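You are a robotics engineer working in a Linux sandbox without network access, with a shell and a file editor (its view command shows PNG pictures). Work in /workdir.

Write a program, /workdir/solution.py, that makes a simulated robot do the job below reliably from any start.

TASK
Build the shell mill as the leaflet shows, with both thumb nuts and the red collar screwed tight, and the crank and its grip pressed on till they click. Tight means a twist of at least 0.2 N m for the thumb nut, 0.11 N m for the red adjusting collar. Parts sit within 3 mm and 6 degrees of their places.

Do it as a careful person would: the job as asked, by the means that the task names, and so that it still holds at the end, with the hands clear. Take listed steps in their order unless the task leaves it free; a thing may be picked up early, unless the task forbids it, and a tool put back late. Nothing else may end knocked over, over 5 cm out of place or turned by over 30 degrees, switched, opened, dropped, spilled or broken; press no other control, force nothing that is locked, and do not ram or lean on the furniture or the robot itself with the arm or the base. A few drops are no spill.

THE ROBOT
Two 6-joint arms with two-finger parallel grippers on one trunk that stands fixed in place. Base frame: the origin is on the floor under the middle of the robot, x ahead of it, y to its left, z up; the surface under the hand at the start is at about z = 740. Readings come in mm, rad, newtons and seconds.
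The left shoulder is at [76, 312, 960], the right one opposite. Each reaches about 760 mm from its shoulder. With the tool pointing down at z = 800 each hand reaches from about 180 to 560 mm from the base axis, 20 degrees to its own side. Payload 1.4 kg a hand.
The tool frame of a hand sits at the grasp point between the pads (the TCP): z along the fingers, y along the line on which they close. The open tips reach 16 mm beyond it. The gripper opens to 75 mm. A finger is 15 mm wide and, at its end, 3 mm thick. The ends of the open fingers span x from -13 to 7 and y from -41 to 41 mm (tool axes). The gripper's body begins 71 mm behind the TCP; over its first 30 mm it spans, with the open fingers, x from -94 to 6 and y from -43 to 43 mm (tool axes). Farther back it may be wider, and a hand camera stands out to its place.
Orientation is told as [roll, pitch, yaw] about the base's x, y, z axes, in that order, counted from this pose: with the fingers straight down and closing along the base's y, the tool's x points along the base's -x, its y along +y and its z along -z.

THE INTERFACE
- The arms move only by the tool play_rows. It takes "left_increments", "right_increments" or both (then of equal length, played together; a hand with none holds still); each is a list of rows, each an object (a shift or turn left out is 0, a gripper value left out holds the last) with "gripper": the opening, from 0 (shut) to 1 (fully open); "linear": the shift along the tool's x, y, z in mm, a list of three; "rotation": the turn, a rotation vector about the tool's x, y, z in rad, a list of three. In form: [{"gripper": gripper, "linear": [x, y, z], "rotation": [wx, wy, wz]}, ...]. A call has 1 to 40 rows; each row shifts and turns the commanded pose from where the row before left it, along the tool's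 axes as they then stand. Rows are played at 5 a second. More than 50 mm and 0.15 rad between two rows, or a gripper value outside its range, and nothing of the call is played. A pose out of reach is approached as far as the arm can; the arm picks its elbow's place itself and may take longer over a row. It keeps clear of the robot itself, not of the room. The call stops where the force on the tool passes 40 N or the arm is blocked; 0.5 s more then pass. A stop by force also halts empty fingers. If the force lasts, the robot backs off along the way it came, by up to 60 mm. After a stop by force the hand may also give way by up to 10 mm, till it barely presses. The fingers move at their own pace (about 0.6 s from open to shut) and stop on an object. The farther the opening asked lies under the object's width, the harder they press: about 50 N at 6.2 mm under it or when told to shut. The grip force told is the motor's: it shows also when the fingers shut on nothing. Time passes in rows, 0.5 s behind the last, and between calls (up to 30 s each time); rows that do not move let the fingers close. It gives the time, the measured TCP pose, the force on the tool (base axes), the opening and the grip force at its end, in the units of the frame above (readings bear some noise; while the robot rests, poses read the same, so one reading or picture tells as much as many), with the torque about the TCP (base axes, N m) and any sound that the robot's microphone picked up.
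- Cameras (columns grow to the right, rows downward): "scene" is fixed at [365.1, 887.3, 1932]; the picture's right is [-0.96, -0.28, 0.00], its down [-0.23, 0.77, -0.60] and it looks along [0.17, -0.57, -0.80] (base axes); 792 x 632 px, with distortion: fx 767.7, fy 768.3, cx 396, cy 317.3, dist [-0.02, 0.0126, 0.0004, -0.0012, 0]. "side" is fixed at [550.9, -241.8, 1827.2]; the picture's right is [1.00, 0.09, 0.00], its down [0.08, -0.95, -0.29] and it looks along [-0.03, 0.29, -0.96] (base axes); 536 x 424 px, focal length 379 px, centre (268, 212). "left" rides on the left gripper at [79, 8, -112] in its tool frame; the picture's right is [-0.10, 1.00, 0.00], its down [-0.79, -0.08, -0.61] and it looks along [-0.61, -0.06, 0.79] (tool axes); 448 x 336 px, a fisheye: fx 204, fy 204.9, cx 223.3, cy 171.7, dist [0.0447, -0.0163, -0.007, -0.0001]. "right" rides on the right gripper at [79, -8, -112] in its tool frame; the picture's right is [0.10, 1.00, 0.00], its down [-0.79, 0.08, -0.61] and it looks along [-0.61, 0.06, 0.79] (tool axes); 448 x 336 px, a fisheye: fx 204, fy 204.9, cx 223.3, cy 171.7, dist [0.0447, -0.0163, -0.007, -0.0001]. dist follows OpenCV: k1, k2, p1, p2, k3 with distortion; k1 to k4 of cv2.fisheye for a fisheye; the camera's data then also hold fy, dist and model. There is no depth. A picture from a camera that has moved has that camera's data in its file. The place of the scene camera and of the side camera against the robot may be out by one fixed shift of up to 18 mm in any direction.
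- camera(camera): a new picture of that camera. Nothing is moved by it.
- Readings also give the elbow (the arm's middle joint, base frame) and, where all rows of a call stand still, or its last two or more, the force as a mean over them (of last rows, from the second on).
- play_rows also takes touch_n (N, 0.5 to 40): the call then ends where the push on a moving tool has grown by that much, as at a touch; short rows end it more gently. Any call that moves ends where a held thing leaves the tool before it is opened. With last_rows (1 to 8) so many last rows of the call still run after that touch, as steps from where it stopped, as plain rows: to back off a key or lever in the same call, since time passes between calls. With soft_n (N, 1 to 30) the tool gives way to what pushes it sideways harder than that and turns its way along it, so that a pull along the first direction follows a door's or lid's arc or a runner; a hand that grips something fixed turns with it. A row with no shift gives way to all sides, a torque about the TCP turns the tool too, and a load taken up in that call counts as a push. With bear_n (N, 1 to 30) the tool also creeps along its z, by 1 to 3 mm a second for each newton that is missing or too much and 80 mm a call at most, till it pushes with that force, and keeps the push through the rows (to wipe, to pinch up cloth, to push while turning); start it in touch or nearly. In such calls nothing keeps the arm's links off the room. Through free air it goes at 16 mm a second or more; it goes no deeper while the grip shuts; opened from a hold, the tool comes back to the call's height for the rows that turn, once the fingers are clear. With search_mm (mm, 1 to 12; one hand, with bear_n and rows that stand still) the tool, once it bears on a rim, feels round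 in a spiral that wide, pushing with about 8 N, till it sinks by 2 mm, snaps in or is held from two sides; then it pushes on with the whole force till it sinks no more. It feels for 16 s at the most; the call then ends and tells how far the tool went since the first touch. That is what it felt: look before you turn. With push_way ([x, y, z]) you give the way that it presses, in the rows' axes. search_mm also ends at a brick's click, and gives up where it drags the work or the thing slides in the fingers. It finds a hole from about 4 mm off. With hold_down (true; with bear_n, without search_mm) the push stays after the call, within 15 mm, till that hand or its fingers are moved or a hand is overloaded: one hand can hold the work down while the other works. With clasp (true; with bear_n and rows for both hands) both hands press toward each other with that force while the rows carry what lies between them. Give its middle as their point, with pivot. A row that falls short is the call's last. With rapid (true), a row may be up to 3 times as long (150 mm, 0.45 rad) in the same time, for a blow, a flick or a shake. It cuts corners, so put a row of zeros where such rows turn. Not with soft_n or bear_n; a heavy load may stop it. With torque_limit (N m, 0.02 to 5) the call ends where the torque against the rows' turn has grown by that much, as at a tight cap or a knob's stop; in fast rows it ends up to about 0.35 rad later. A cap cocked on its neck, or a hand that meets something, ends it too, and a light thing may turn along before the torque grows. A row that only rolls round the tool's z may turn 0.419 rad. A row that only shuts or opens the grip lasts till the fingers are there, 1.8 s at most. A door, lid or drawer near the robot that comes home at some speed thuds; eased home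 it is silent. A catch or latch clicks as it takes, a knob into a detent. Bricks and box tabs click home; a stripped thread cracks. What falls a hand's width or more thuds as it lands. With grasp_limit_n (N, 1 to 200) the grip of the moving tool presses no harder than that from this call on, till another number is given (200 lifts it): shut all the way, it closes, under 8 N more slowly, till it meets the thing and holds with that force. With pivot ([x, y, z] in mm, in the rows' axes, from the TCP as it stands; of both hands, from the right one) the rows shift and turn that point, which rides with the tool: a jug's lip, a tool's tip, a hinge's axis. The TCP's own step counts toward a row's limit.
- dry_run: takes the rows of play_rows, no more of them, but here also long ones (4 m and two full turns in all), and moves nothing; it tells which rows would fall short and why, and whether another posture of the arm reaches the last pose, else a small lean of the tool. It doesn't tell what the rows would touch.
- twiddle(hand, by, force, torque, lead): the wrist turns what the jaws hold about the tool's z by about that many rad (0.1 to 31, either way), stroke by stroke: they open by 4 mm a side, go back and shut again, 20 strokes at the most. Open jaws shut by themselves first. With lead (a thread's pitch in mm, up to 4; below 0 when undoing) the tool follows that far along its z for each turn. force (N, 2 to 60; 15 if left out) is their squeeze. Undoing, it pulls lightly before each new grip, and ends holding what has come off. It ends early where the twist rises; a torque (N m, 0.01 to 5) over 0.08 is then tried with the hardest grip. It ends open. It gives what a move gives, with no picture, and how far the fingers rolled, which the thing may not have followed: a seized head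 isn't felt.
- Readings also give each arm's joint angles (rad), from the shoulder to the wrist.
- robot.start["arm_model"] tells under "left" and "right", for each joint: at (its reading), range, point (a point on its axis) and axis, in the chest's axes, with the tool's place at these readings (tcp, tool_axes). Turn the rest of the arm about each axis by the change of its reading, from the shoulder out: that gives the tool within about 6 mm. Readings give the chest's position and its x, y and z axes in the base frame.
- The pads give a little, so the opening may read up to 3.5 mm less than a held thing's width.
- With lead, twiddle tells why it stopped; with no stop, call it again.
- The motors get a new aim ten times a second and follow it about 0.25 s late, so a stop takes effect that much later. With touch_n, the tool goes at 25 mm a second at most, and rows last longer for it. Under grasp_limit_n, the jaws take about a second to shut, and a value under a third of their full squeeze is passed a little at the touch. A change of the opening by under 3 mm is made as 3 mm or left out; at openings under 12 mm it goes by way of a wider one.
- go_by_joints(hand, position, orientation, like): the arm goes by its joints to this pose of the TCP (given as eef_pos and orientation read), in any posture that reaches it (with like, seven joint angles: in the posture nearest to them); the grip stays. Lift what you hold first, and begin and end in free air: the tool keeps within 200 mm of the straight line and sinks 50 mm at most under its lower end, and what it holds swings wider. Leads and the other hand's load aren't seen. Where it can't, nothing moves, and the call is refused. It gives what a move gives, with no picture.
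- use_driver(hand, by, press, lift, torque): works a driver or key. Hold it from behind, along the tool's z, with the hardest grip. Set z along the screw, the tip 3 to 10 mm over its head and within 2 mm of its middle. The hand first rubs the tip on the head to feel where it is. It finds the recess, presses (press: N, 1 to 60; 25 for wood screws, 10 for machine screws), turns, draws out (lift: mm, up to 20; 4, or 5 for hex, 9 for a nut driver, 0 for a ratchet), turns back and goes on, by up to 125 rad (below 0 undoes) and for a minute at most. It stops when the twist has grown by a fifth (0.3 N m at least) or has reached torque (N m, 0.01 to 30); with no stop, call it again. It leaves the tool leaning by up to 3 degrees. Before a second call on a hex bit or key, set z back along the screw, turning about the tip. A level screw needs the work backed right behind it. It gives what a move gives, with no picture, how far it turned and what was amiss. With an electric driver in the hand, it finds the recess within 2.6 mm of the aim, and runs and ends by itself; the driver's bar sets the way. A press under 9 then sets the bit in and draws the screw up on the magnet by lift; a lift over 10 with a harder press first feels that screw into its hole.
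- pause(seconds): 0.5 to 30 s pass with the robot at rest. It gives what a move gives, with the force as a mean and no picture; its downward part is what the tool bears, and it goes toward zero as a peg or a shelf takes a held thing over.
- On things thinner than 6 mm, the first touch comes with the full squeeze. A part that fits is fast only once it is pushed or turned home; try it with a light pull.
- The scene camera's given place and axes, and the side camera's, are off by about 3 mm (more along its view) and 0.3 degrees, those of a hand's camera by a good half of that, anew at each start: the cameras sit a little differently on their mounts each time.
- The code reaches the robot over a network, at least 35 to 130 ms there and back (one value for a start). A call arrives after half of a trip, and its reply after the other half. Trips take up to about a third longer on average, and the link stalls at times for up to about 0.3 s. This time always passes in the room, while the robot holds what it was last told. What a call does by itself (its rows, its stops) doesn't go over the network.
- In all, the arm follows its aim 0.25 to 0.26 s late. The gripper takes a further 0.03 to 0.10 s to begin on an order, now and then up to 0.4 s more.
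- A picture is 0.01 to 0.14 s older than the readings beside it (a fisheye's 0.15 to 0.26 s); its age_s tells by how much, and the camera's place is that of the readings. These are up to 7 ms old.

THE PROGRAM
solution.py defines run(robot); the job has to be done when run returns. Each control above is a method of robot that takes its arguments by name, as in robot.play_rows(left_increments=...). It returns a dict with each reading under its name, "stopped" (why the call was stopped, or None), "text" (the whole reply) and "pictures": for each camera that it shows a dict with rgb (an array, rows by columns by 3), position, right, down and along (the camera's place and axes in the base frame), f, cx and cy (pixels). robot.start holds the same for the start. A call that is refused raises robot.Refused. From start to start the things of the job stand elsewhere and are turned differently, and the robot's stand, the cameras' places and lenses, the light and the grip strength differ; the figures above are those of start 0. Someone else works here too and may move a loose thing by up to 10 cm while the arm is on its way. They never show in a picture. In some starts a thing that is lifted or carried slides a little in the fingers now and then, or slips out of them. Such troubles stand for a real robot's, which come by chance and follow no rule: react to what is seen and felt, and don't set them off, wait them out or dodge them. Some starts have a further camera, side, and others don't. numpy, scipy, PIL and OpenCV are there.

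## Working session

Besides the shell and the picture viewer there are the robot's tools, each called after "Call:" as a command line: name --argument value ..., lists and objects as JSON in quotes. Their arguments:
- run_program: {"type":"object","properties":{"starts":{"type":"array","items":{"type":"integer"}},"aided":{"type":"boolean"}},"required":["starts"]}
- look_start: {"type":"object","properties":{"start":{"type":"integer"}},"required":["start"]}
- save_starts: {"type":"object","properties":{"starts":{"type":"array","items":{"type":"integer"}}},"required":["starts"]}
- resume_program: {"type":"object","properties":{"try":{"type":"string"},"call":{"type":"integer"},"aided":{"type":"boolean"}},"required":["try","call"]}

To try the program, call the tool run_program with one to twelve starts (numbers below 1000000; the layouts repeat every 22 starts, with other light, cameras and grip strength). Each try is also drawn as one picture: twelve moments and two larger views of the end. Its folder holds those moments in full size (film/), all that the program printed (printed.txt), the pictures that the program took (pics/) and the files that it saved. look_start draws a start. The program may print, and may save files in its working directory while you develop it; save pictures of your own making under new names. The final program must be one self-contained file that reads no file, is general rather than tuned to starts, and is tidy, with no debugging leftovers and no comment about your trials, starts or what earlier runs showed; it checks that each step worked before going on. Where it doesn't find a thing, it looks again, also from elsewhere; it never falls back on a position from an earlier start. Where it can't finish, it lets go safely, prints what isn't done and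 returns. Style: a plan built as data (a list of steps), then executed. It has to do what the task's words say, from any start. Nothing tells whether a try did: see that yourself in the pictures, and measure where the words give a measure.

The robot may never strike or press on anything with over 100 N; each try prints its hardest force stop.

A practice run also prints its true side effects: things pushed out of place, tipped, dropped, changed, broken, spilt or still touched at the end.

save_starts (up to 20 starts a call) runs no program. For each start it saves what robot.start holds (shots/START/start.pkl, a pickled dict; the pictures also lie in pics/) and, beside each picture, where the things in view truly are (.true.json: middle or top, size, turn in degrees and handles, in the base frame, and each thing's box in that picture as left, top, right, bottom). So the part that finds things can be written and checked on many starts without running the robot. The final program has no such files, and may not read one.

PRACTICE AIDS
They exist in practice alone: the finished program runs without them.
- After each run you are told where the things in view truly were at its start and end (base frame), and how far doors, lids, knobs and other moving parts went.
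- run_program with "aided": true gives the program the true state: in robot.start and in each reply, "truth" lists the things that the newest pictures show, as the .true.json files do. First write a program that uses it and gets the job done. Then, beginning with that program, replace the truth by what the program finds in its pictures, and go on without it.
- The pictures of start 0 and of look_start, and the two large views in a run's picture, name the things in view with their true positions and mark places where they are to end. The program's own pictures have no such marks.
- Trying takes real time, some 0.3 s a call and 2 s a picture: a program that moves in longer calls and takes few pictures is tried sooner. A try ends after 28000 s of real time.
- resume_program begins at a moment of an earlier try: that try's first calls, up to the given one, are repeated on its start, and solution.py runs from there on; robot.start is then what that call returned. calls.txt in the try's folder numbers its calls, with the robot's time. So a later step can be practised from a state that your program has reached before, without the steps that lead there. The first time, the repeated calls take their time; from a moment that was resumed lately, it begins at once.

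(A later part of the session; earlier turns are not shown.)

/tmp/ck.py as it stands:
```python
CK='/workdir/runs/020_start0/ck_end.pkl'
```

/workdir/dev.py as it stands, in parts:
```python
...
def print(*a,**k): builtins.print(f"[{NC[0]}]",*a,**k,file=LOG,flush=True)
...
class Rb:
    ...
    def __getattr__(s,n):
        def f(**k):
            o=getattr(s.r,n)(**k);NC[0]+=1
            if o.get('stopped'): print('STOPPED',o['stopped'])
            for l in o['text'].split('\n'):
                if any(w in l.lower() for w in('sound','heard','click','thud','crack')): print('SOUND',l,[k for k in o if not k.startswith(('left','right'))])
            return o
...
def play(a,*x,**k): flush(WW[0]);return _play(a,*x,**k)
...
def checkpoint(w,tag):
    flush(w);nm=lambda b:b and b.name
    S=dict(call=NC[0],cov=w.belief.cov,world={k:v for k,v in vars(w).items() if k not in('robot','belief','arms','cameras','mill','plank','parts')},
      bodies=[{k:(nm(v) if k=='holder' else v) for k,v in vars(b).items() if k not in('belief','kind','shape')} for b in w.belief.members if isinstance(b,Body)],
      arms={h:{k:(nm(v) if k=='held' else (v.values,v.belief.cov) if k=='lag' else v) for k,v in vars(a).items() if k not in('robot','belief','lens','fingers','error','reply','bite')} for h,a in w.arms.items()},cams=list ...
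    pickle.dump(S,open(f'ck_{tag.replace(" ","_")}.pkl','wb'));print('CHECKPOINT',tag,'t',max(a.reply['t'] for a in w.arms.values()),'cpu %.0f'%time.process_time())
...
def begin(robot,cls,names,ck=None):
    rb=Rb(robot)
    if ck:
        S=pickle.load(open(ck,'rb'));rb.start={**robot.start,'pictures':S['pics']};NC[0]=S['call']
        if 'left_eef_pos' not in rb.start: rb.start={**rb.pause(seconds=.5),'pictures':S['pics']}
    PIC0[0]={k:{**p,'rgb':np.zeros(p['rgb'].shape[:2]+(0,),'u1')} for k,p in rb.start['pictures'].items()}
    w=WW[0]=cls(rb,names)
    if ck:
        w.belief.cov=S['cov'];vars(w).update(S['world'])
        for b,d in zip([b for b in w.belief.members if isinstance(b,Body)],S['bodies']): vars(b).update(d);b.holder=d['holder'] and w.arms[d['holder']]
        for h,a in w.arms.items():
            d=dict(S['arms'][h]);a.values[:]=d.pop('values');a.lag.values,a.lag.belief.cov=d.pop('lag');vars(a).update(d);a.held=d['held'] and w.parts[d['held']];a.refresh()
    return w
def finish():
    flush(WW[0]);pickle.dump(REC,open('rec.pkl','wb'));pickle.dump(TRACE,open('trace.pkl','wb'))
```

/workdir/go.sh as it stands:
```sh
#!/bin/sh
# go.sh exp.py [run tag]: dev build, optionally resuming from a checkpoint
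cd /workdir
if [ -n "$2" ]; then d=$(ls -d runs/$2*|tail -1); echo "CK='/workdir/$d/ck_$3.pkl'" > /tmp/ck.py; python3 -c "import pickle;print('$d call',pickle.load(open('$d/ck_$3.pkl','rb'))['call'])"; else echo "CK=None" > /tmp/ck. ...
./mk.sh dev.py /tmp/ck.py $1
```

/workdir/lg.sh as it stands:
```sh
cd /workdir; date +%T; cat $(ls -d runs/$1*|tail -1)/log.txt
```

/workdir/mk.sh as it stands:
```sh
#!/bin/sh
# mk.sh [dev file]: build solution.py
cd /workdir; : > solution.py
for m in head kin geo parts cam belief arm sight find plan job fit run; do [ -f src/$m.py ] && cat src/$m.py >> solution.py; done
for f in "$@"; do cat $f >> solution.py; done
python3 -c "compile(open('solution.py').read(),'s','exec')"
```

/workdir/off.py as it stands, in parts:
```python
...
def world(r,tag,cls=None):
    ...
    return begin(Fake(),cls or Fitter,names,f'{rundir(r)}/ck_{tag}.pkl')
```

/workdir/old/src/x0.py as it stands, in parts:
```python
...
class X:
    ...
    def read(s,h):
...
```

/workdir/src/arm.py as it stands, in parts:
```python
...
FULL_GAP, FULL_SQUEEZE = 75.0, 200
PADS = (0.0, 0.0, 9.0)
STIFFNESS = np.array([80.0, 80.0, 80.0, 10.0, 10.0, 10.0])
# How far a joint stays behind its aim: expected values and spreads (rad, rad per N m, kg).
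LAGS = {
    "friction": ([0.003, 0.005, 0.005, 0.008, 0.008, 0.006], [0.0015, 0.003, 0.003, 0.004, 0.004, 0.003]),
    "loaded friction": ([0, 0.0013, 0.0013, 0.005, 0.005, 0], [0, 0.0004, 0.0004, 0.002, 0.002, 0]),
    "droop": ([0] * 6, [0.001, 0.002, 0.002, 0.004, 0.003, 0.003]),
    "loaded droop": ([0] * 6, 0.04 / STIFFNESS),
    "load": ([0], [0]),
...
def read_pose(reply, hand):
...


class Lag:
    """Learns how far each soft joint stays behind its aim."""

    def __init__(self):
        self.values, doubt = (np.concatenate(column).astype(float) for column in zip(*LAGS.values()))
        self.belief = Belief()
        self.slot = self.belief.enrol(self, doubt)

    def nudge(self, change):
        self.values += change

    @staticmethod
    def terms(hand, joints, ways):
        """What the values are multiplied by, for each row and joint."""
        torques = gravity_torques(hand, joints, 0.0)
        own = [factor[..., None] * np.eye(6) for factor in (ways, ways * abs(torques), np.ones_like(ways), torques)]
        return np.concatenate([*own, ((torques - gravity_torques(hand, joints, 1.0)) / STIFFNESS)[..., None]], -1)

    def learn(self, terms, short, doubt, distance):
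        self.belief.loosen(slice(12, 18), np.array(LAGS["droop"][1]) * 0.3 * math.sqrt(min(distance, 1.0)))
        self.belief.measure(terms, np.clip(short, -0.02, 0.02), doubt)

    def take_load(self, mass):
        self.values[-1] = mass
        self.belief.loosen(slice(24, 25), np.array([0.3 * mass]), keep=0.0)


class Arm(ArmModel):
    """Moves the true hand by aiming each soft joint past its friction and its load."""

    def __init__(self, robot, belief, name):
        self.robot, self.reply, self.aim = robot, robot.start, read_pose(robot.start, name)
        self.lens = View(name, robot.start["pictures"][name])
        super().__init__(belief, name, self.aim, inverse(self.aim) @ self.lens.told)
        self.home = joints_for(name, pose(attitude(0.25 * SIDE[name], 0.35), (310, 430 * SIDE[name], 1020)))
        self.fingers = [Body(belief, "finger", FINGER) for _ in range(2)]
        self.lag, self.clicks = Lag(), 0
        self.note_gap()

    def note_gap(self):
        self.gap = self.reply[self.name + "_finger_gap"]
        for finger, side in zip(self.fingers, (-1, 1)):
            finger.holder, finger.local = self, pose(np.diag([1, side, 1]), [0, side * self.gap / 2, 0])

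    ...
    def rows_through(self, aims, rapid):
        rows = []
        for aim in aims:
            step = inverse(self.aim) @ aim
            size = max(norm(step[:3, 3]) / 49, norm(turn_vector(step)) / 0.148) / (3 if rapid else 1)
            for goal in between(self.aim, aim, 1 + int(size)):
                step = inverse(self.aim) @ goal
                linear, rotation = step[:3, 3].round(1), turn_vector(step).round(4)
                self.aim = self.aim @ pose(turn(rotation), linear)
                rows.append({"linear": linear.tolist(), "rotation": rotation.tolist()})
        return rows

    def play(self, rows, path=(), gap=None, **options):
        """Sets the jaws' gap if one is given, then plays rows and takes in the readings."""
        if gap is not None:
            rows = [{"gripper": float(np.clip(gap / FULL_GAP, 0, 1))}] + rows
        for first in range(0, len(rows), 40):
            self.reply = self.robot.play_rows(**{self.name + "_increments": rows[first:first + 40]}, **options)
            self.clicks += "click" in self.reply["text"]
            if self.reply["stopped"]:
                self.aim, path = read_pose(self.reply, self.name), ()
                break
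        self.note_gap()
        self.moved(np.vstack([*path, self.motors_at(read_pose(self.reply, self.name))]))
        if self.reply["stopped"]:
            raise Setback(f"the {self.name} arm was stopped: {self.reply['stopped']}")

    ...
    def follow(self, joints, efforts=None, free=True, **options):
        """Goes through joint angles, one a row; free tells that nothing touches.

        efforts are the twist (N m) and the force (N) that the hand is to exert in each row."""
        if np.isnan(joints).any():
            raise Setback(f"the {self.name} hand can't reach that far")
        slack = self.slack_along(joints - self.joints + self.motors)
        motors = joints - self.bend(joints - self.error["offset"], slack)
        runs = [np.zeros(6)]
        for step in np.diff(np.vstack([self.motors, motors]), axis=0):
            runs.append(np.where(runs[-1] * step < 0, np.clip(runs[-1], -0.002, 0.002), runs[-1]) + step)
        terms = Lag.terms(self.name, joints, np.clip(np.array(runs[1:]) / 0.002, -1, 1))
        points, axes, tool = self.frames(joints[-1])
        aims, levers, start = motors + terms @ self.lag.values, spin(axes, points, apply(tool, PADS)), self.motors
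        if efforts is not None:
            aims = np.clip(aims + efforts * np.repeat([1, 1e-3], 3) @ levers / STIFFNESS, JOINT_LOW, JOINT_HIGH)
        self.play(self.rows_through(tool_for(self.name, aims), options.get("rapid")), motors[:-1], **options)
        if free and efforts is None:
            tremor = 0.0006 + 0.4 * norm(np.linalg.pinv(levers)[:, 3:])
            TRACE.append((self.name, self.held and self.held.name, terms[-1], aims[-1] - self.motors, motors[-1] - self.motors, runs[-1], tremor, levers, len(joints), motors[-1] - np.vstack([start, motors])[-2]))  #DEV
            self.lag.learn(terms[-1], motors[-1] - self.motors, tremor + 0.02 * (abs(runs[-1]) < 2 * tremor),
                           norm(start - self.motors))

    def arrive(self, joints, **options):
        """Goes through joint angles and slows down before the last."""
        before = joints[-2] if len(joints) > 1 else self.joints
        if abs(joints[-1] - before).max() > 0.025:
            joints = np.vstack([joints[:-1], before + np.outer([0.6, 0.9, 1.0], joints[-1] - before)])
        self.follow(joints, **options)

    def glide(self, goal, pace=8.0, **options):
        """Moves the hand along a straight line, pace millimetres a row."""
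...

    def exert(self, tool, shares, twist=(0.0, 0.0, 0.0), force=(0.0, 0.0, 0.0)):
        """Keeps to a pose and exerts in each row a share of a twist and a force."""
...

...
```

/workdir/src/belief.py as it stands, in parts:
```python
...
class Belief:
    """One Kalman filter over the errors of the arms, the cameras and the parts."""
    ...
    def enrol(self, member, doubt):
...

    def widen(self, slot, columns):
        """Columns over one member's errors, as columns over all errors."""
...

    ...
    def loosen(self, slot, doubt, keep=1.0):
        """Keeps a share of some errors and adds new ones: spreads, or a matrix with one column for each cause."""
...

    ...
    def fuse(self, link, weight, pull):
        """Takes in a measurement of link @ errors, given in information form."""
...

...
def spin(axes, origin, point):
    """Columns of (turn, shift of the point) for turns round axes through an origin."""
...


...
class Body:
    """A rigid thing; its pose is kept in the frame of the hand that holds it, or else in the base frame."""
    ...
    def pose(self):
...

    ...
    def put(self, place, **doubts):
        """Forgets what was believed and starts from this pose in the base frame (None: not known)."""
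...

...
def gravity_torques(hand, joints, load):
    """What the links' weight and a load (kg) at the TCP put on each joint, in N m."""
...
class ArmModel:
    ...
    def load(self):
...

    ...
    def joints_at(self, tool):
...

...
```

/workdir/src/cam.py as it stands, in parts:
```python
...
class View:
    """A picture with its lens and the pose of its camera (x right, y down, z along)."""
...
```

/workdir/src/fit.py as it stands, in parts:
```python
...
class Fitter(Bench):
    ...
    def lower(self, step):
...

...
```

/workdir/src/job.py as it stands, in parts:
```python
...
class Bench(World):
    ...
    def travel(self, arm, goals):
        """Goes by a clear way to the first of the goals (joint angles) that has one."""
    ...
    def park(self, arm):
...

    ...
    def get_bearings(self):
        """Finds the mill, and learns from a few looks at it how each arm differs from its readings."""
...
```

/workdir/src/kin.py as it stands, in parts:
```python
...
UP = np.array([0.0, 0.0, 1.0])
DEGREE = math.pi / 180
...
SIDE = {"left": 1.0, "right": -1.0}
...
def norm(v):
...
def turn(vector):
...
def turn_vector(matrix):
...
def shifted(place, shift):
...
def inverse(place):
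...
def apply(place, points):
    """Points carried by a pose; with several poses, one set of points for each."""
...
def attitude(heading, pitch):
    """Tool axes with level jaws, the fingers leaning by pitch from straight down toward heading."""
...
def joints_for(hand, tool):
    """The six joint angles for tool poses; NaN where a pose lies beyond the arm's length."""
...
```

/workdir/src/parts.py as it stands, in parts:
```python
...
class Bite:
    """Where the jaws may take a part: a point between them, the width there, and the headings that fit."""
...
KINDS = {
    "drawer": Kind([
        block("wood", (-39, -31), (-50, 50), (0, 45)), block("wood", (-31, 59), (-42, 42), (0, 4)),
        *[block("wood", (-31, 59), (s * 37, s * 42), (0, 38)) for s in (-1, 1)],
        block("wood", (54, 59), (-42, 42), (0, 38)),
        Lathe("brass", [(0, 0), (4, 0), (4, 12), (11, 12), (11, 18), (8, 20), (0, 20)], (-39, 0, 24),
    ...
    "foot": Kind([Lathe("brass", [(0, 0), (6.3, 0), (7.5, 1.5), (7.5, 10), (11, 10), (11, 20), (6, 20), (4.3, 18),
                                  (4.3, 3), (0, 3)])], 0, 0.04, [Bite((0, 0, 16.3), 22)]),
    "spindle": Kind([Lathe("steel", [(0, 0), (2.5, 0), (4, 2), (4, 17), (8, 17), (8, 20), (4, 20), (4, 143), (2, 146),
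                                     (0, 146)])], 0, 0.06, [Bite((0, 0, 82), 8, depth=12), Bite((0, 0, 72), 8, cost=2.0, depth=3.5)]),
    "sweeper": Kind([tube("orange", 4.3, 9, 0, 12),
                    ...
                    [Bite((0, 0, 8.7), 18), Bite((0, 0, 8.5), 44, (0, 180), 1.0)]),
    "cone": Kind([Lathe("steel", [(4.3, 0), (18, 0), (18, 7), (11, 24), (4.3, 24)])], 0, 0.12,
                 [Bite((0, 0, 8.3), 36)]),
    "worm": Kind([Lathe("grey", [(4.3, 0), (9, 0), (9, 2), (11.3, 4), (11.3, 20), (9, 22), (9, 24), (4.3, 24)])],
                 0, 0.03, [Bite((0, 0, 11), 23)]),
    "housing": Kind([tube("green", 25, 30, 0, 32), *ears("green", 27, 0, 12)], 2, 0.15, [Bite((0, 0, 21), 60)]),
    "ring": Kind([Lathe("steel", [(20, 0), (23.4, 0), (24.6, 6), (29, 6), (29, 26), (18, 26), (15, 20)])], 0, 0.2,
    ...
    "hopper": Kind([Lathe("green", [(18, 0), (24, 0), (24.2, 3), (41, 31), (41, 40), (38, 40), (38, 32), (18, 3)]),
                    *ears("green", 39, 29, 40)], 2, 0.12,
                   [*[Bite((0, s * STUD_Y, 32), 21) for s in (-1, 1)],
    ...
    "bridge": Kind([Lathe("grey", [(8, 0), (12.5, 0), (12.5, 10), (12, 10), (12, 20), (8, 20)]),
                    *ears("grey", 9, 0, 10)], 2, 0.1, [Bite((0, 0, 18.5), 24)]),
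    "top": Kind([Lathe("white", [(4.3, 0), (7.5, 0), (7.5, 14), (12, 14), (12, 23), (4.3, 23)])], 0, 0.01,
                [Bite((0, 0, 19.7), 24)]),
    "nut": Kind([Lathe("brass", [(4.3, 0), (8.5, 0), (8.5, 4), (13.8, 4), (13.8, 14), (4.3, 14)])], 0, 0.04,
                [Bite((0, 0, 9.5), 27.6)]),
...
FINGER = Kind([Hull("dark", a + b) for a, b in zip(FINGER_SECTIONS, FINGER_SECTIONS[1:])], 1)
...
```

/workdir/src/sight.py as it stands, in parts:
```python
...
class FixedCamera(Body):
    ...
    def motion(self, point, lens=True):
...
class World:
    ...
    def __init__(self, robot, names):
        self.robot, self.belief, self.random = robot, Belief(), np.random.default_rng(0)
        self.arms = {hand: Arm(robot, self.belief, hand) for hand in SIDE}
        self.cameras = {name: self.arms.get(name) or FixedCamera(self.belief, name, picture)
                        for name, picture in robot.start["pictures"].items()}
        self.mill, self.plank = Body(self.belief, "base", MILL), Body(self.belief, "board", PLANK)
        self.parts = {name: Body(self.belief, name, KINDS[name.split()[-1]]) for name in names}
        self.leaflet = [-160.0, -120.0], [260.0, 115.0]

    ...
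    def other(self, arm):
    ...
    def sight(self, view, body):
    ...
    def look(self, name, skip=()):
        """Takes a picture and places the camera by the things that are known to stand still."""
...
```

```bash
cd /workdir && python3 - <<'E'
import re
s=open('src/arm.py').read()
a=s.index('class Lag:');b=s.index('    def note_gap')
s=s[:a]+'''class Lag:
    """Learns how far each soft joint stays behind its aim, and the anchor: the pose that the rows count from."""

    def __init__(self):
        self.values, doubt = (np.concatenate(column).astype(float) for column in zip(*LAGS.values()))
        self.belief = Belief()
        self.slot = self.belief.enrol(self, doubt)
        self.anchor = Body(self.belief, "anchor", None)

    def nudge(self, change):
        self.values += change

    @staticmethod
    def terms(hand, joints, ways):
        """What the values are multiplied by, for each row and joint."""
        torques = gravity_torques(hand, joints, 0.0)
        own = [factor[..., None] * np.eye(6) for factor in (ways, ways * abs(torques), np.ones_like(ways), torques)]
        return np.concatenate([*own, ((torques - gravity_torques(hand, joints, 1.0)) / STIFFNESS)[..., None]], -1)

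    def learn(self, terms, levers, point, short, runs):
        """Takes in how far the joints fell short after their runs; levers tell how they move a point of the hand."""
        shares = np.linalg.pinv(levers)
        link = self.belief.widen(self.slot, terms) - shares @ self.anchor.motion(point)
        tremor = TREMOR * shares[:, 3:]
        doubt = np.repeat([0.001, 0.002], 3) + 0.4 * norm(tremor) + 0.02 * (abs(runs) < 0.001 + 2 * norm(tremor))
        noise = tremor @ tremor.T + np.diag(doubt ** 2)
        self.belief.loosen(slice(12, 18), np.array(LAGS["droop"][1]) * 0.2 * math.sqrt(min(norm(runs), 1.0)))
        surprise = short @ np.linalg.solve(link @ self.belief.cov @ link.T + noise, short)
        weight = np.linalg.inv(noise) / max(1.0, surprise / 15)
        self.belief.fuse(link, weight, weight @ short)

    def take_load(self, mass):
        self.values[-1] = mass
        self.belief.loosen(slice(24, 25), np.array([0.3 * mass]), keep=0.0)


class Arm(ArmModel):
    """Moves the true hand by aiming each soft joint past its friction and its load."""

    def __init__(self, world, name):
        self.world, self.reply, reading = world, world.robot.start, read_pose(world.robot.start, name)
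        self.lens = View(name, self.reply["pictures"][name])
        super().__init__(world.belief, name, reading, inverse(reading) @ self.lens.told)
        self.home = joints_for(name, pose(attitude(0.25 * SIDE[name], 0.35), (310, 430 * SIDE[name], 1020)))
        self.fingers = [Body(world.belief, "finger", FINGER) for _ in range(2)]
        self.lag, self.clicks = Lag(), 0
        self.count_from(self.reply, 0.1)
        self.note_gap()

    @property
    def aim(self):
        return self.lag.anchor.pose @ self.played

    def count_from(self, reply, doubt):
        """Takes note that the robot has set the aim to about where the hand is read."""
        self.lag.anchor.put(read_pose(reply, self.name), tilt=2 * doubt, yaw=2 * doubt, level=6 * doubt, height=6 * doubt)
        self.played = pose()

'''+s[b:]
s=s.replace('''self.aim = self.aim @ pose(turn(rotation), linear)''','''self.played = self.played @ pose(turn(rotation), linear)''')
s=s.replace('''self.reply = self.robot.play_rows(''','''self.reply = self.world.robot.play_rows(''')
s=s.replace('''                self.aim, path = read_pose(self.reply, self.name), ()
                break
''','''                for arm in self.world.arms.values():
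                    arm.count_from(self.reply, 1.0 if arm is self else 0.3)
                path = ()
                break
''')
a=s.index('            tremor = 0.0006');b=s.index('    def arrive')
s=s[:a]+'''            TRACE.append((self.name, self.held and self.held.name, terms[-1], aims[-1] - self.motors, motors[-1] - self.motors, runs[-1], 0, levers, len(joints), NC[0]))  #DEV
            self.lag.learn(terms[-1], levers, apply(tool, PADS), motors[-1] - self.motors, runs[-1])

'''+s[b:]
s=s.replace('''aims, levers, start = motors + terms @ self.lag.values, spin(axes, points, apply(tool, PADS)), self.motors''','''aims, levers = motors + terms @ self.lag.values, spin(axes, points, apply(tool, PADS))''')
s=s.replace('PADS = (0.0, 0.0, 9.0)\n','PADS = (0.0, 0.0, 9.0)\nTREMOR = 0.45\n')
open('src/arm.py','w').write(s)
s=open('src/sight.py').read()
s=s.replace('Arm(robot, self.belief, hand)','Arm(self, hand)')
open('src/sight.py','w').write(s)
s=open('src/parts.py').read()
for x,y in (('(0, 3)])], 0, 0.04','(0, 3)])], 0, 0.02'),('(0, 146)])], 0, 0.06','(0, 146)])], 0, 0.04'),('0, 0.12,\n                 [Bite((0, 0, 8.3)','0, 0.1,\n                 [Bite((0, 0, 8.3)'),('0, 0.03, [Bite((0, 0, 11)','0, 0.02, [Bite((0, 0, 11)'),('2, 0.15,','2, 0.05,'),('0, 0.2,\n','0, 0.1,\n'),('2, 0.12,','2, 0.1,'),('2, 0.1, [Bite((0, 0, 18.5)','2, 0.08, [Bite((0, 0, 18.5)'),('(4.3, 14)])], 0, 0.04','(4.3, 14)])], 0, 0.03')):
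    assert s.count(x)==1,x; s=s.replace(x,y)
open('src/parts.py','w').write(s)
s=open('dev.py').read()
s=s.replace("(v.values,v.belief.cov) if k=='lag'","(v.values,v.belief.cov,v.anchor.local) if k=='lag'").replace("('robot','belief','lens',","('robot','world','belief','lens',")
s=s.replace("a.lag.values,a.lag.belief.cov=d.pop('lag');","L=d.pop('lag')\n            if 'aim' in d: L=(L[0],block_diag(L[1],np.zeros((6,6))),d.pop('aim'))\n            a.lag.values,a.lag.belief.cov,a.lag.anchor.local=L;")
open('dev.py','w').write(s)
E
cat > exp4.py <<'E'
NAMES=[k for k in KINDS if k!='nut']+['left nut','right nut']
def run(robot):
    w=begin(robot,Fitter,NAMES,CK);w.get_bearings();checkpoint(w,'b')
    a=w.arms['left']
    def rep(tag):
        aq=joints_for('left',a.aim);r=read_pose(a.reply,'left')
        print(tag,'dq',aq-a.motors,'dtcp',round(norm((a.aim-r)[:3,3])),'drot %.2f'%norm(turn_vector(inverse(r)@a.aim)),'F',a.reply['left_wrist_force'],'tip',apply(a.tool,(0,0,16))-P,'t',a.reply['t'])
    def goto(pitch):
        T=pose(attitude(-.45,pitch*DEGREE),P)@pose(position=(0,0,-16))
        T=shifted(T,UP*7*math.sin(pitch*DEGREE))
        w.travel(a,[a.joints_at(shifted(T,UP*40))]);w.look('left');a.glide(shifted(T,UP*10));print('miss',(a.tool-T)[:3,3]-UP*10);a.glide(shifted(T,-UP),pace=2,free=False);return a.tool
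    def up(): a.glide(shifted(a.tool,UP*40))
    for pitch,p in((50,(-40,30,68)),(10,(-200,60,0))):
        P=apply(w.mill.pose,p)
        if pitch==10:
            pts=np.array([t['middle'] for t in robot.start['truth'] if 'middle' in t]) if 0 else None
            P=apply(w.mill.pose,(-78,30,7))
            pitch=15
        try:
            T=goto(pitch);f0=0
            for f in range(6,32,2):
                a.exert(T,[(f+f0)/2/f,1,1,1,1,1],force=-f*UP);f0=f;rep(f'p{pitch} f{f}')
            a.exert(T,np.linspace(1,0,8),force=-f*UP)
        except Setback as e: print(e);print(a.reply['text']);rep('after')
        up()
    P=apply(w.mill.pose,(-40,30,68))
    try:
        T=goto(50)
        a.exert(T,[.3,.6,1,1],force=-10*UP);rep('pre')
        for f in (14,18,22,26,30):
            a.follow(np.tile(a.joints_at(T),(4,1)),np.outer([1]*4,[0,0,0,0,0,-f]),bear_n=f,push_way=(-a.aim[2,:3]).round(3).tolist());rep(f'bear {f}');print(a.reply['text'].split('\n')[0][:400])
        a.exert(T,np.linspace(1,0,8),force=-f*UP)
    except Exception as e: print(e);rep('after')
    up()
    for f in (20,26,32):
      try:
        T=goto(50)
        a.exert(T,[.3,.6,1,1],force=-10*UP);rep('pre')
        sh=[(f+10)/2/f,1,1,(f+10)/2/f,10/f]
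        a.follow(np.tile(a.joints_at(T),(5,1)),np.outer(sh,[0,0,0,0,0,-f]),rapid=True);rep(f'rapid {f}');print(a.reply['text'].split('\n')[0][:400])
        a.exert(T,np.linspace(1,0,4),force=-10*UP)
      except Exception as e: print(e);rep('after')
      up()
    finish()
E
./go.sh exp4.py
```

```text
(no output)
```

Call:
run_program --starts '[0]' --aided true

```text
start 0: the program ran to its end; ended at 223 s after 82 calls; force stops 0; side effects: none; picture: runs/023_start0/film.png
truly, at the start (base frame, mm): meal drawer middle [550.0, -130.0, 771.0], turned -90.0 degrees; brass foot bush middle [332.0, -1.0, 759.0], turned -8.0 degrees; mill spindle middle [580.0, 195.0, 822.0], turned -90.0 degrees; orange sweeper middle [342.0, -148.0, 755.0], turned 129.0 degrees; cone burr middle [452.0, 273.0, 761.0], turned 81.0 degrees; feed worm middle [347.0, -246.0, 761.0], turned 78.0 degrees; burr housing middle [590.0, 310.0, 765.0], turned -90.0 degrees; ring burr middle [415.0, -260.0, 762.0], turned -90.0 degrees; green hopper middle [549.0, -320.0, 769.0], turned -5.0 degrees; finger guard middle [465.0, 354.0, 756.0], turned 121.0 degrees; mill bridge middle [619.0, 468.0, 759.0], turned -82.0 degrees; white top bush middle [543.0, 197.0, 760.0], turned 46.0 degrees; burr brush middle [540.0, 420.0, 794.0], turned -90.0 degrees; thumb nut middle [386.0, 66.0, 756.0], turned 133.0 degrees; thumb nut middle [351.0, 212.0, 756.0], turned 139.0 degrees; red adjusting collar middle [363.0, 410.0, 760.0], turned -59.0 degrees
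truly, at the end (base frame, mm): meal drawer middle [550.0, -130.0, 771.0], turned -90.0 degrees; brass foot bush middle [332.0, -1.0, 759.0], turned -8.0 degrees; mill spindle middle [580.0, 195.0, 822.0], turned -90.0 degrees; orange sweeper middle [342.0, -148.0, 755.0], turned 129.0 degrees; cone burr middle [452.0, 273.0, 761.0], turned 81.0 degrees; feed worm middle [347.0, -246.0, 761.0], turned 78.0 degrees; burr housing middle [590.0, 310.0, 765.0], turned -90.0 degrees; ring burr middle [415.0, -260.0, 762.0], turned -90.0 degrees; green hopper middle [549.0, -320.0, 769.0], turned -5.0 degrees; finger guard middle [465.0, 354.0, 756.0], turned 121.0 degrees; mill bridge middle [619.0, 468.0, 759.0], turned -82.0 degrees; white top bush middle [543.0, 197.0, 760.0], turned 46.0 degrees; burr brush middle [540.0, 420.0, 794.0], turned -90.0 degrees; thumb nut middle [386.0, 66.0, 756.0], turned 133.0 degrees; thumb nut middle [351.0, 212.0, 756.0], turned 139.0 degrees; red adjusting collar middle [363.0, 410.0, 760.0], turned -59.0 degrees
```

```bash
cd /workdir && ./lg.sh | cut -c1-260
```

```text
03:23:32
[20] CHECKPOINT b t 28.5 cpu 2
[23] miss [-48.96 108.4   25.5 ]
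[26] p50 f6 dq [ 0.24  0.32 -0.16 -0.24  0.01  0.1 ] dtcp 120 drot 0.17 F [3.4, -1.8, 0.4] tip [-145.58  218.67   34.71] t 52.0
[27] p50 f8 dq [ 0.25  0.33 -0.17 -0.23  0.02  0.11] dtcp 121 drot 0.16 F [-0.7, 0.1, 1.3] tip [-152.17  218.25   28.23] t 53.8
[28] p50 f10 dq [ 0.25  0.33 -0.17 -0.22  0.01  0.11] dtcp 119 drot 0.16 F [0.7, -0.4, 1.3] tip [-161.96  219.04   20.57] t 55.6
[29] p50 f12 dq [ 0.25  0.33 -0.17 -0.23  0.01  0.11] dtcp 119 drot 0.16 F [1.2, -1.4, 1.1] tip [-175.24  219.7    12.39] t 57.3
[30] p50 f14 dq [ 0.25  0.34 -0.18 -0.23  0.01  0.11] dtcp 118 drot 0.16 F [0.8, -0.4, 2.1] tip [-187.97  220.46    5.37] t 59.1
[31] p50 f16 dq [ 0.26  0.34 -0.19 -0.23 -0.01  0.12] dtcp 119 drot 0.16 F [0.3, -1.3, 1.5] tip [-202.08  221.1    -1.18] t 60.8
[32] p50 f18 dq [ 0.25  0.35 -0.19 -0.23 -0.01  0.12] dtcp 117 drot 0.16 F [0.8, 0.9, 1.9] tip [-213.72  222.37   -6.44] t 62.6
[33] p50 f20 dq [ 0.26  0.35 -0.19 -0.22 -0.01  0.12] dtcp 116 drot 0.16 F [0.2, -1.2, 1.4] tip [-226.77  223.74  -12.24] t 64.3
[34] p50 f22 dq [ 0.27  0.35 -0.2  -0.22 -0.02  0.12] dtcp 116 drot 0.16 F [0.5, -0.9, 1.8] tip [-241.7   225.56  -18.26] t 66.1
[35] p50 f24 dq [ 0.26  0.35 -0.2  -0.21 -0.02  0.12] dtcp 115 drot 0.16 F [0.7, -0.9, 1.3] tip [-254.31  226.32  -22.47] t 67.8
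[36] p50 f26 dq [ 0.27  0.35 -0.21 -0.21 -0.03  0.13] dtcp 115 drot 0.16 F [1.1, -1.5, 1.2] tip [-268.67  228.55  -26.3 ] t 69.6
[37] p50 f28 dq [ 0.27  0.36 -0.22 -0.21 -0.03  0.13] dtcp 115 drot 0.16 F [1.1, -0.3, 1.0] tip [-284.12  229.9   -29.77] t 71.3
[38] p50 f30 dq [ 0.27  0.36 -0.22 -0.21 -0.04  0.13] dtcp 114 drot 0.16 F [2.2, -0.3, 0.3] tip [-296.96  231.22  -31.95] t 73.1
[40] the left arm finds no clear way
[40] t: 77.9
left_eef_pos: [322.5, 371.9, 955.4]
left_orientation: [0.063, -0.484, -0.08]
left_wrist_force: [-0.6, -1.2, -2.8]
left_wrist_torque: [0.08, -0.08, 0.05]
left_finger_gap: 0.0
left_finger_force: 36.0
left_joint angles: [-0.281, -0.278, 0.0, 2.189, 0.752, 1.464, -0.321]
left_elbow: [10.1, 285.1, 1213.9]
right_eef_pos: [447.5, 144.9, 983.9]
right_orientation: [0.038, -0.962, 0.391]
right_wrist_force: [-1.6, -1.5, 0.3]
right_wrist_torque: [-0.06, 0.0, 0.01]
right_finger_gap: 0.0
right_finger_force: 34.4
right_joint angles: [0.944, 0.651, 0.0, 1.197, 0.396, 1.981, 0.333]
right_elbow: [164.9, -154.1, 1169.9]
left joints allow a turn about the tool's z of: [1.745, -2.618]
chest position: [-0.1, -0.0, 960.1]
chest axes: [[1.0, 0.0, 0.0], [0.0, 1.0, 0.0], [0.0, 0.0, 1.0]]
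[40] after dq [ 0.29  0.21  0.03 -0.33  0.02  0.16] dtcp 117 drot 0.18 F [-0.6, -1.2, -2.8] tip [-151.1   301.08  200.56] t 77.9
[44] miss [-88.47 120.71  27.11]
[48] pre dq [ 0.35  0.55 -0.22 -0.39  0.04  0.2 ] dtcp 150 drot 0.16 F [2.2, 1.6, 0.2] tip [-243.74  244.03   35.65] t 109.5
[49] bear 14 dq [ 0.36  0.5  -0.31 -0.28  0.04  0.21] dtcp 150 drot 0.17 F [0.1, -1.5, 2.5] tip [-272.24  244.63   -2.66] t 110.8
[49] t: 110.8
[50] bear 18 dq [ 0.38  0.47 -0.32 -0.2   0.01  0.24] dtcp 142 drot 0.16 F [5.8, -2.3, 8.7] tip [-286.66  251.5   -17.18] t 111.8
[50] t: 111.8
[51] bear 22 dq [ 0.38  0.48 -0.31 -0.14  0.01  0.24] dtcp 125 drot 0.16 F [7.5, -3.1, 10.1] tip [-287.41  252.94  -18.07] t 112.5
[51] t: 112.5
[52] bear 26 dq [ 0.38  0.5  -0.29 -0.09 -0.01  0.24] dtcp 110 drot 0.21 F [8.0, -2.7, 10.3] tip [-287.41  253.05  -18.07] t 113.3
[52] t: 113.3
[53] bear 30 dq [ 0.38  0.52 -0.27 -0.03 -0.01  0.24] dtcp 97 drot 0.27 F [7.4, -3.2, 10.9] tip [-287.41  253.05  -18.07] t 114.0
[53] t: 114.0
[58] miss [-51.91 116.37  77.14]
[61] pre dq [ 0.33  0.56 -0.27 -0.1   0.1   0.16] dtcp 132 drot 0.25 F [-1.5, -1.2, 0.8] tip [-158.84  239.03   90.64] t 147.9
[62] rapid 20 dq [ 0.34  0.55 -0.29 -0.12  0.1   0.17] dtcp 136 drot 0.21 F [-0.7, 2.1, -2.7] tip [-165.19  242.12   79.43] t 149.5
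[62] t: 149.5
[67] miss [-52.28 115.88  76.17]
[70] pre dq [ 0.33  0.55 -0.27 -0.08  0.1   0.15] dtcp 131 drot 0.25 F [-0.7, -0.2, 2.2] tip [-157.42  239.22   89.92] t 182.8
[71] rapid 26 dq [ 0.31  0.52 -0.29 -0.09  0.08  0.15] dtcp 129 drot 0.21 F [-4.2, 1.7, -3.6] tip [-158.77  236.28   78.08] t 184.3
[71] t: 184.3
[76] miss [-50.59 115.77  77.22]
[79] pre dq [ 0.32  0.55 -0.27 -0.09  0.09  0.15] dtcp 131 drot 0.25 F [-0.1, -1.9, 1.4] tip [-157.78  239.74   89.52] t 217.6
[80] rapid 32 dq [ 0.32  0.55 -0.29 -0.12  0.08  0.15] dtcp 133 drot 0.22 F [-3.7, -0.4, -2.2] tip [-162.47  237.91   82.65] t 219.1
[80] t: 219.1
```

```bash
cd /workdir && python3 - <<'E'
s=open('dev.py').read()
s=s.replace("""                if any(w in l.lower() for w in('sound','heard','click','thud','crack')): print('SOUND',l,[k for k in o if not k.startswith(('left','right'))])""","""                if n!='camera' and l and not l.startswith(('t:','left_','right_','chest ','left joints allow','right joints allow')): print('TEXT',l,{k:v for k,v in o.items() if not k.startswith(('left','right','chest','text','pictures','truth'))})""")
open('dev.py','w').write(s)
s=open('exp4.py').read()
s=s.replace("    a=w.arms['left']\n","    a=w.arms['left'];w.park(w.other(a))\n")
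s=s.replace("    finish()","""    w.park(a)
    a.play([dict(linear=[0,0,-40])]*8);rep('far')
    finish()""")
open('exp4.py','w').write(s)
E
./go.sh exp4.py
```

```text
(no output)
```

Call:
run_program --starts '[0]' --aided true

```text
start 0: the program ran to its end; ended at 95 s after 61 calls; force stops 0; side effects: none; picture: runs/024_start0/film.png
truly, at the start (base frame, mm): meal drawer middle [550.0, -130.0, 771.0], turned -90.0 degrees; brass foot bush middle [332.0, -1.0, 759.0], turned -8.0 degrees; mill spindle middle [580.0, 195.0, 822.0], turned -90.0 degrees; orange sweeper middle [342.0, -148.0, 755.0], turned 129.0 degrees; cone burr middle [452.0, 273.0, 761.0], turned 81.0 degrees; feed worm middle [347.0, -246.0, 761.0], turned 78.0 degrees; burr housing middle [590.0, 310.0, 765.0], turned -90.0 degrees; ring burr middle [415.0, -260.0, 762.0], turned -90.0 degrees; green hopper middle [549.0, -320.0, 769.0], turned -5.0 degrees; finger guard middle [465.0, 354.0, 756.0], turned 121.0 degrees; mill bridge middle [619.0, 468.0, 759.0], turned -82.0 degrees; white top bush middle [543.0, 197.0, 760.0], turned 46.0 degrees; burr brush middle [540.0, 420.0, 794.0], turned -90.0 degrees; thumb nut middle [386.0, 66.0, 756.0], turned 133.0 degrees; thumb nut middle [351.0, 212.0, 756.0], turned 139.0 degrees; red adjusting collar middle [363.0, 410.0, 760.0], turned -59.0 degrees
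truly, at the end (base frame, mm): meal drawer middle [550.0, -130.0, 771.0], turned -90.0 degrees; brass foot bush middle [332.0, -1.0, 759.0], turned -8.0 degrees; mill spindle middle [580.0, 195.0, 822.0], turned -90.0 degrees; orange sweeper middle [342.0, -148.0, 755.0], turned 129.0 degrees; cone burr middle [452.0, 273.0, 761.0], turned 81.0 degrees; feed worm middle [347.0, -246.0, 761.0], turned 78.0 degrees; burr housing middle [590.0, 310.0, 765.0], turned -90.0 degrees; ring burr middle [415.0, -260.0, 762.0], turned -90.0 degrees; green hopper middle [549.0, -320.0, 769.0], turned -5.0 degrees; finger guard middle [465.0, 354.0, 756.0], turned 121.0 degrees; mill bridge middle [619.0, 468.0, 759.0], turned -82.0 degrees; white top bush middle [543.0, 197.0, 760.0], turned 46.0 degrees; burr brush middle [540.0, 420.0, 794.0], turned -90.0 degrees; thumb nut middle [386.0, 66.0, 756.0], turned 133.0 degrees; thumb nut middle [351.0, 212.0, 756.0], turned 139.0 degrees; red adjusting collar middle [363.0, 410.0, 760.0], turned -59.0 degrees
```

```bash
cd /workdir && ./lg.sh | grep -v "^left_\|^right_\|^chest" | cut -c1-360
```

```text
03:26:33
[20] CHECKPOINT b t 28.7 cpu 2
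[24] miss [ 1.33 -0.54  1.56]
[26] p50 f6 dq [0.   0.04 0.02 0.08 0.   0.  ] dtcp 50 drot 0.15 F [2.3, -0.7, 5.7] tip [-1.22  0.6   4.59] t 42.0
[27] p50 f8 dq [ 0.    0.06  0.03  0.11 -0.    0.01] dtcp 65 drot 0.20 F [-0.8, 1.4, 8.8] tip [-1.41  0.2   4.24] t 43.8
[28] p50 f10 dq [0.   0.07 0.03 0.14 0.   0.  ] dtcp 79 drot 0.24 F [-1.3, 1.0, 10.0] tip [-0.98  1.    3.86] t 45.6
[29] STOPPED stopped in row 6 (left hand): the arm was blocked (hand on something outside); the commanded pose is now the measured one
[29] TEXT stops so far: 1 {'stopped': 'stopped in row 6 (left hand): the arm was blocked (hand on something outside); the commanded pose is now the measured one', 't': 47.8, 'stops so far': 1, 'stopped in row 6 (left hand)': 'the arm was blocked (hand on something outside); the commanded pose is now the measured one'}
[29] TEXT stopped in row 6 (left hand): the arm was blocked (hand on something outside); the commanded pose is now the measured one {'stopped': 'stopped in row 6 (left hand): the arm was blocked (hand on something outside); the commanded pose is now the measured one', 't': 47.8, 'stops so far': 1, 'stopped in row 6 (left hand)': 'the arm was blocked (hand on
[29] the left arm was stopped: stopped in row 6 (left hand): the arm was blocked (hand on something outside); the commanded pose is now the measured one
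[29] t: 47.8
left joints allow a turn about the tool's z of: [2.094, -2.094]
stops so far: 1
stopped in row 6 (left hand): the arm was blocked (hand on something outside); the commanded pose is now the measured one
[29] after dq [0. 0. 0. 0. 0. 0.] dtcp 0 drot 0.00 F [0.3, -0.2, -0.6] tip [ 5.66 -3.07 10.1 ] t 47.8
[30] TEXT stops so far: 1 {'stopped': None, 't': 49.6, 'stops so far': 1}
[30] the left arm finds no clear way
[30] t: 49.6
left joints allow a turn about the tool's z of: [2.094, -2.094]
stops so far: 1
[30] after dq [-0.   -0.01 -0.01  0.01 -0.   -0.  ] dtcp 9 drot 0.02 F [1.9, -0.9, -2.8] tip [37.04  0.4  99.87] t 49.6
[31] TEXT stops so far: 1 {'stopped': None, 't': 51.4, 'stops so far': 1}
[32] TEXT stops so far: 1 {'stopped': None, 't': 52.6, 'stops so far': 1}
[34] TEXT stops so far: 1 {'stopped': None, 't': 54.7, 'stops so far': 1}
[34] miss [ 0.15 -0.11  1.73]
[35] TEXT stops so far: 1 {'stopped': None, 't': 56.6, 'stops so far': 1}
[36] TEXT stops so far: 1 {'stopped': None, 't': 58.0, 'stops so far': 1}
[36] pre dq [-0.    0.06  0.04  0.15 -0.    0.  ] dtcp 82 drot 0.26 F [0.1, 0.4, 9.6] tip [-1.42  1.59  3.9 ] t 58.0
[37] STOPPED stopped in row 4 (left hand): the arm was blocked (hand on something outside); the commanded pose is now the measured one
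[37] TEXT stops so far: 2 {'stopped': 'stopped in row 4 (left hand): the arm was blocked (hand on something outside); the commanded pose is now the measured one', 't': 59.8, 'stops so far': 2, 'stopped in row 4 (left hand)': 'the arm was blocked (hand on something outside); the commanded pose is now the measured one'}
[37] TEXT stopped in row 4 (left hand): the arm was blocked (hand on something outside); the commanded pose is now the measured one {'stopped': 'stopped in row 4 (left hand): the arm was blocked (hand on something outside); the commanded pose is now the measured one', 't': 59.8, 'stops so far': 2, 'stopped in row 4 (left hand)': 'the arm was blocked (hand on
[37] the left arm was stopped: stopped in row 4 (left hand): the arm was blocked (hand on something outside); the commanded pose is now the measured one
[37] after dq [0. 0. 0. 0. 0. 0.] dtcp 0 drot 0.00 F [0.7, -0.4, -0.9] tip [12.41 -5.92 11.39] t 59.8
[38] TEXT stops so far: 2 {'stopped': None, 't': 61.6, 'stops so far': 2}
[39] TEXT stops so far: 2 {'stopped': None, 't': 62.3, 'stops so far': 2}
[41] TEXT stops so far: 2 {'stopped': None, 't': 64.5, 'stops so far': 2}
[41] miss [ 0.76 -0.21  0.3 ]
[42] TEXT stops so far: 2 {'stopped': None, 't': 66.2, 'stops so far': 2}
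[43] TEXT stops so far: 2 {'stopped': None, 't': 67.6, 'stops so far': 2}
[43] pre dq [-0.    0.06  0.04  0.15  0.    0.01] dtcp 82 drot 0.25 F [-1.0, 0.0, 10.2] tip [-0.65  1.16  3.7 ] t 67.6
[44] STOPPED stopped in row 5 (left hand): the arm was blocked (hand on something outside); the commanded pose is now the measured one
[44] TEXT stops so far: 3 {'stopped': 'stopped in row 5 (left hand): the arm was blocked (hand on something outside); the commanded pose is now the measured one', 't': 69.8, 'stops so far': 3, 'stopped in row 5 (left hand)': 'the arm was blocked (hand on something outside); the commanded pose is now the measured one'}
[44] TEXT stopped in row 5 (left hand): the arm was blocked (hand on something outside); the commanded pose is now the measured one {'stopped': 'stopped in row 5 (left hand): the arm was blocked (hand on something outside); the commanded pose is now the measured one', 't': 69.8, 'stops so far': 3, 'stopped in row 5 (left hand)': 'the arm was blocked (hand on
[44] the left arm was stopped: stopped in row 5 (left hand): the arm was blocked (hand on something outside); the commanded pose is now the measured one
[44] after dq [0. 0. 0. 0. 0. 0.] dtcp 0 drot 0.00 F [0.0, -0.1, -1.1] tip [ 8.46 -4.23 10.05] t 69.8
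[45] TEXT stops so far: 3 {'stopped': None, 't': 71.8, 'stops so far': 3}
[46] TEXT stops so far: 3 {'stopped': None, 't': 72.6, 'stops so far': 3}
[48] TEXT stops so far: 3 {'stopped': None, 't': 74.3, 'stops so far': 3}
[48] miss [0.64 0.19 0.42]
[49] TEXT stops so far: 3 {'stopped': None, 't': 76.0, 'stops so far': 3}
[50] TEXT stops so far: 3 {'stopped': None, 't': 77.4, 'stops so far': 3}
[50] pre dq [ 0.    0.06  0.04  0.15 -0.    0.01] dtcp 81 drot 0.25 F [1.1, -0.8, 9.6] tip [-1.88  2.01  4.01] t 77.4
[51] STOPPED stopped in row 5 (left hand): the arm was blocked (hand on something outside); the commanded pose is now the measured one
[51] TEXT stops so far: 4 {'stopped': 'stopped in row 5 (left hand): the arm was blocked (hand on something outside); the commanded pose is now the measured one', 't': 79.5, 'stops so far': 4, 'stopped in row 5 (left hand)': 'the arm was blocked (hand on something outside); the commanded pose is now the measured one'}
[51] TEXT stopped in row 5 (left hand): the arm was blocked (hand on something outside); the commanded pose is now the measured one {'stopped': 'stopped in row 5 (left hand): the arm was blocked (hand on something outside); the commanded pose is now the measured one', 't': 79.5, 'stops so far': 4, 'stopped in row 5 (left hand)': 'the arm was blocked (hand on
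[51] the left arm was stopped: stopped in row 5 (left hand): the arm was blocked (hand on something outside); the commanded pose is now the measured one
[51] after dq [0. 0. 0. 0. 0. 0.] dtcp 0 drot 0.00 F [1.6, -0.6, -1.3] tip [ 7.33 -4.65  9.04] t 79.5
[52] TEXT stops so far: 4 {'stopped': None, 't': 81.2, 'stops so far': 4}
[53] TEXT stops so far: 4 {'stopped': None, 't': 82.2, 'stops so far': 4}
[55] TEXT stops so far: 4 {'stopped': None, 't': 84.3, 'stops so far': 4}
[55] miss [-0.54 -0.74  0.54]
[56] TEXT stops so far: 4 {'stopped': None, 't': 86.0, 'stops so far': 4}
[57] TEXT stops so far: 4 {'stopped': None, 't': 87.4, 'stops so far': 4}
[57] pre dq [0.   0.06 0.04 0.16 0.   0.  ] dtcp 82 drot 0.26 F [3.6, -1.3, 9.4] tip [-0.68  1.91  3.89] t 87.4
[58] STOPPED stopped in row 4 (left hand): the arm was blocked (hand on something outside); the commanded pose is now the measured one
[58] TEXT stops so far: 5 {'stopped': 'stopped in row 4 (left hand): the arm was blocked (hand on something outside); the commanded pose is now the measured one', 't': 88.7, 'stops so far': 5, 'stopped in row 4 (left hand)': 'the arm was blocked (hand on something outside); the commanded pose is now the measured one'}
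[58] TEXT stopped in row 4 (left hand): the arm was blocked (hand on something outside); the commanded pose is now the measured one {'stopped': 'stopped in row 4 (left hand): the arm was blocked (hand on something outside); the commanded pose is now the measured one', 't': 88.7, 'stops so far': 5, 'stopped in row 4 (left hand)': 'the arm was blocked (hand on
[58] the left arm was stopped: stopped in row 4 (left hand): the arm was blocked (hand on something outside); the commanded pose is now the measured one
[58] after dq [0. 0. 0. 0. 0. 0.] dtcp 0 drot 0.00 F [-2.1, 1.0, 1.9] tip [ 3.78 -1.16  5.61] t 88.7
[59] TEXT stops so far: 5 {'stopped': None, 't': 90.7, 'stops so far': 5}
[60] TEXT stops so far: 5 {'stopped': None, 't': 94.1, 'stops so far': 5}
[61] TEXT left hand out of reach, approached as far as the arm can: row 2 (row 2: joint 4 at its end (1 is at the shoulder); short by 16.0 mm and 0.0 rad) {'stopped': None, 't': 95.0, 'stops so far': 5}
[61] TEXT stops so far: 5 {'stopped': None, 't': 95.0, 'stops so far': 5}
[61] far dq [ 0.03 -0.01  0.26 -0.25  0.    0.02] dtcp 63 drot 0.01 F [-2.7, -3.4, -7.2] tip [-248.94  348.85  263.55] t 95.0
```

```bash
cd /workdir && python3 - <<'E'
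s=open('dev.py').read()
s=s.replace("""'right joints allow')): print('TEXT',l,{k:v for k,v in o.items() if not k.startswith(('left','right','chest','text','pictures','truth'))})""","""'right joints allow','stop')): print('TEXT',l)""")
open('dev.py','w').write(s)
s=open('exp4.py').read()
a=s.index("    for pitch,p in")
s=s[:a]+'''    P=apply(w.mill.pose,(-40,30,68))
    T=None
    for F in ([5,10,15,15,10,5,2,2],[5,10,15,20,20,15,10,5,2,2],[8,16,24,24,16,8,2,2],[10,20,30,20,10,2,2],[10,20,30,30,20,10,2,2],[5,10,15,15,15,15,15,15,15,15,15,15,10,5,2,2],[5,10,15,20,20,20,20,20,20,20,20,20,15,10,5,2,2],[4,8,12,16,20,24,28,32,32,32,24,16,8,2,2],[12,24,36,24,12,2,2],[7,14],[8,16],[10,20]):
      try:
        if T is None: T=goto(50)
        t=a.reply['t']
        a.follow(np.tile(a.joints_at(T),(len(F),1)),np.outer(F,[0,0,0,0,0,-1]),rapid=True);rep(f'{F} dt {a.reply["t"]-t:.1f}')
        if F[-1]>2: a.follow(np.tile(a.joints_at(T),(3,1)),np.outer([6,2,2],[0,0,0,0,0,-1]),rapid=True)
      except Exception as e: print(F,'dt',a.reply['t']-t);rep('after');up();T=None
    finish()
'''
open('exp4.py','w').write(s)
E
./go.sh exp4.py 024 b
```

```text
runs/024_start0 call 20
```

Call:
resume_program --try "024_start0" --call 20 --aided true

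```text
start 0: the program ran to its end; ended at 118 s after 53 calls; force stops 0; side effects: none; picture: runs/025_start0/film.png
truly, at the start (base frame, mm): meal drawer middle [550.0, -130.0, 771.0], turned -90.0 degrees; brass foot bush middle [332.0, -1.0, 759.0], turned -8.0 degrees; mill spindle middle [580.0, 195.0, 822.0], turned -90.0 degrees; orange sweeper middle [342.0, -148.0, 755.0], turned 129.0 degrees; cone burr middle [452.0, 273.0, 761.0], turned 81.0 degrees; feed worm middle [347.0, -246.0, 761.0], turned 78.0 degrees; burr housing middle [590.0, 310.0, 765.0], turned -90.0 degrees; ring burr middle [415.0, -260.0, 762.0], turned -90.0 degrees; green hopper middle [549.0, -320.0, 769.0], turned -5.0 degrees; finger guard middle [465.0, 354.0, 756.0], turned 121.0 degrees; mill bridge middle [619.0, 468.0, 759.0], turned -82.0 degrees; white top bush middle [543.0, 197.0, 760.0], turned 46.0 degrees; burr brush middle [540.0, 420.0, 794.0], turned -90.0 degrees; thumb nut middle [386.0, 66.0, 756.0], turned 133.0 degrees; thumb nut middle [351.0, 212.0, 756.0], turned 139.0 degrees; red adjusting collar middle [363.0, 410.0, 760.0], turned -59.0 degrees
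truly, at the end (base frame, mm): meal drawer middle [550.0, -130.0, 771.0], turned -90.0 degrees; brass foot bush middle [332.0, -1.0, 759.0], turned -8.0 degrees; mill spindle middle [580.0, 195.0, 822.0], turned -90.0 degrees; orange sweeper middle [342.0, -148.0, 755.0], turned 129.0 degrees; cone burr middle [452.0, 273.0, 761.0], turned 81.0 degrees; feed worm middle [347.0, -246.0, 761.0], turned 78.0 degrees; burr housing middle [590.0, 310.0, 765.0], turned -90.0 degrees; ring burr middle [415.0, -260.0, 762.0], turned -90.0 degrees; green hopper middle [549.0, -320.0, 769.0], turned -5.0 degrees; finger guard middle [465.0, 354.0, 756.0], turned 121.0 degrees; mill bridge middle [619.0, 468.0, 759.0], turned -82.0 degrees; white top bush middle [543.0, 197.0, 760.0], turned 46.0 degrees; burr brush middle [540.0, 420.0, 794.0], turned -90.0 degrees; thumb nut middle [386.0, 66.0, 756.0], turned 133.0 degrees; thumb nut middle [351.0, 212.0, 756.0], turned 139.0 degrees; red adjusting collar middle [363.0, 410.0, 760.0], turned -59.0 degrees
```

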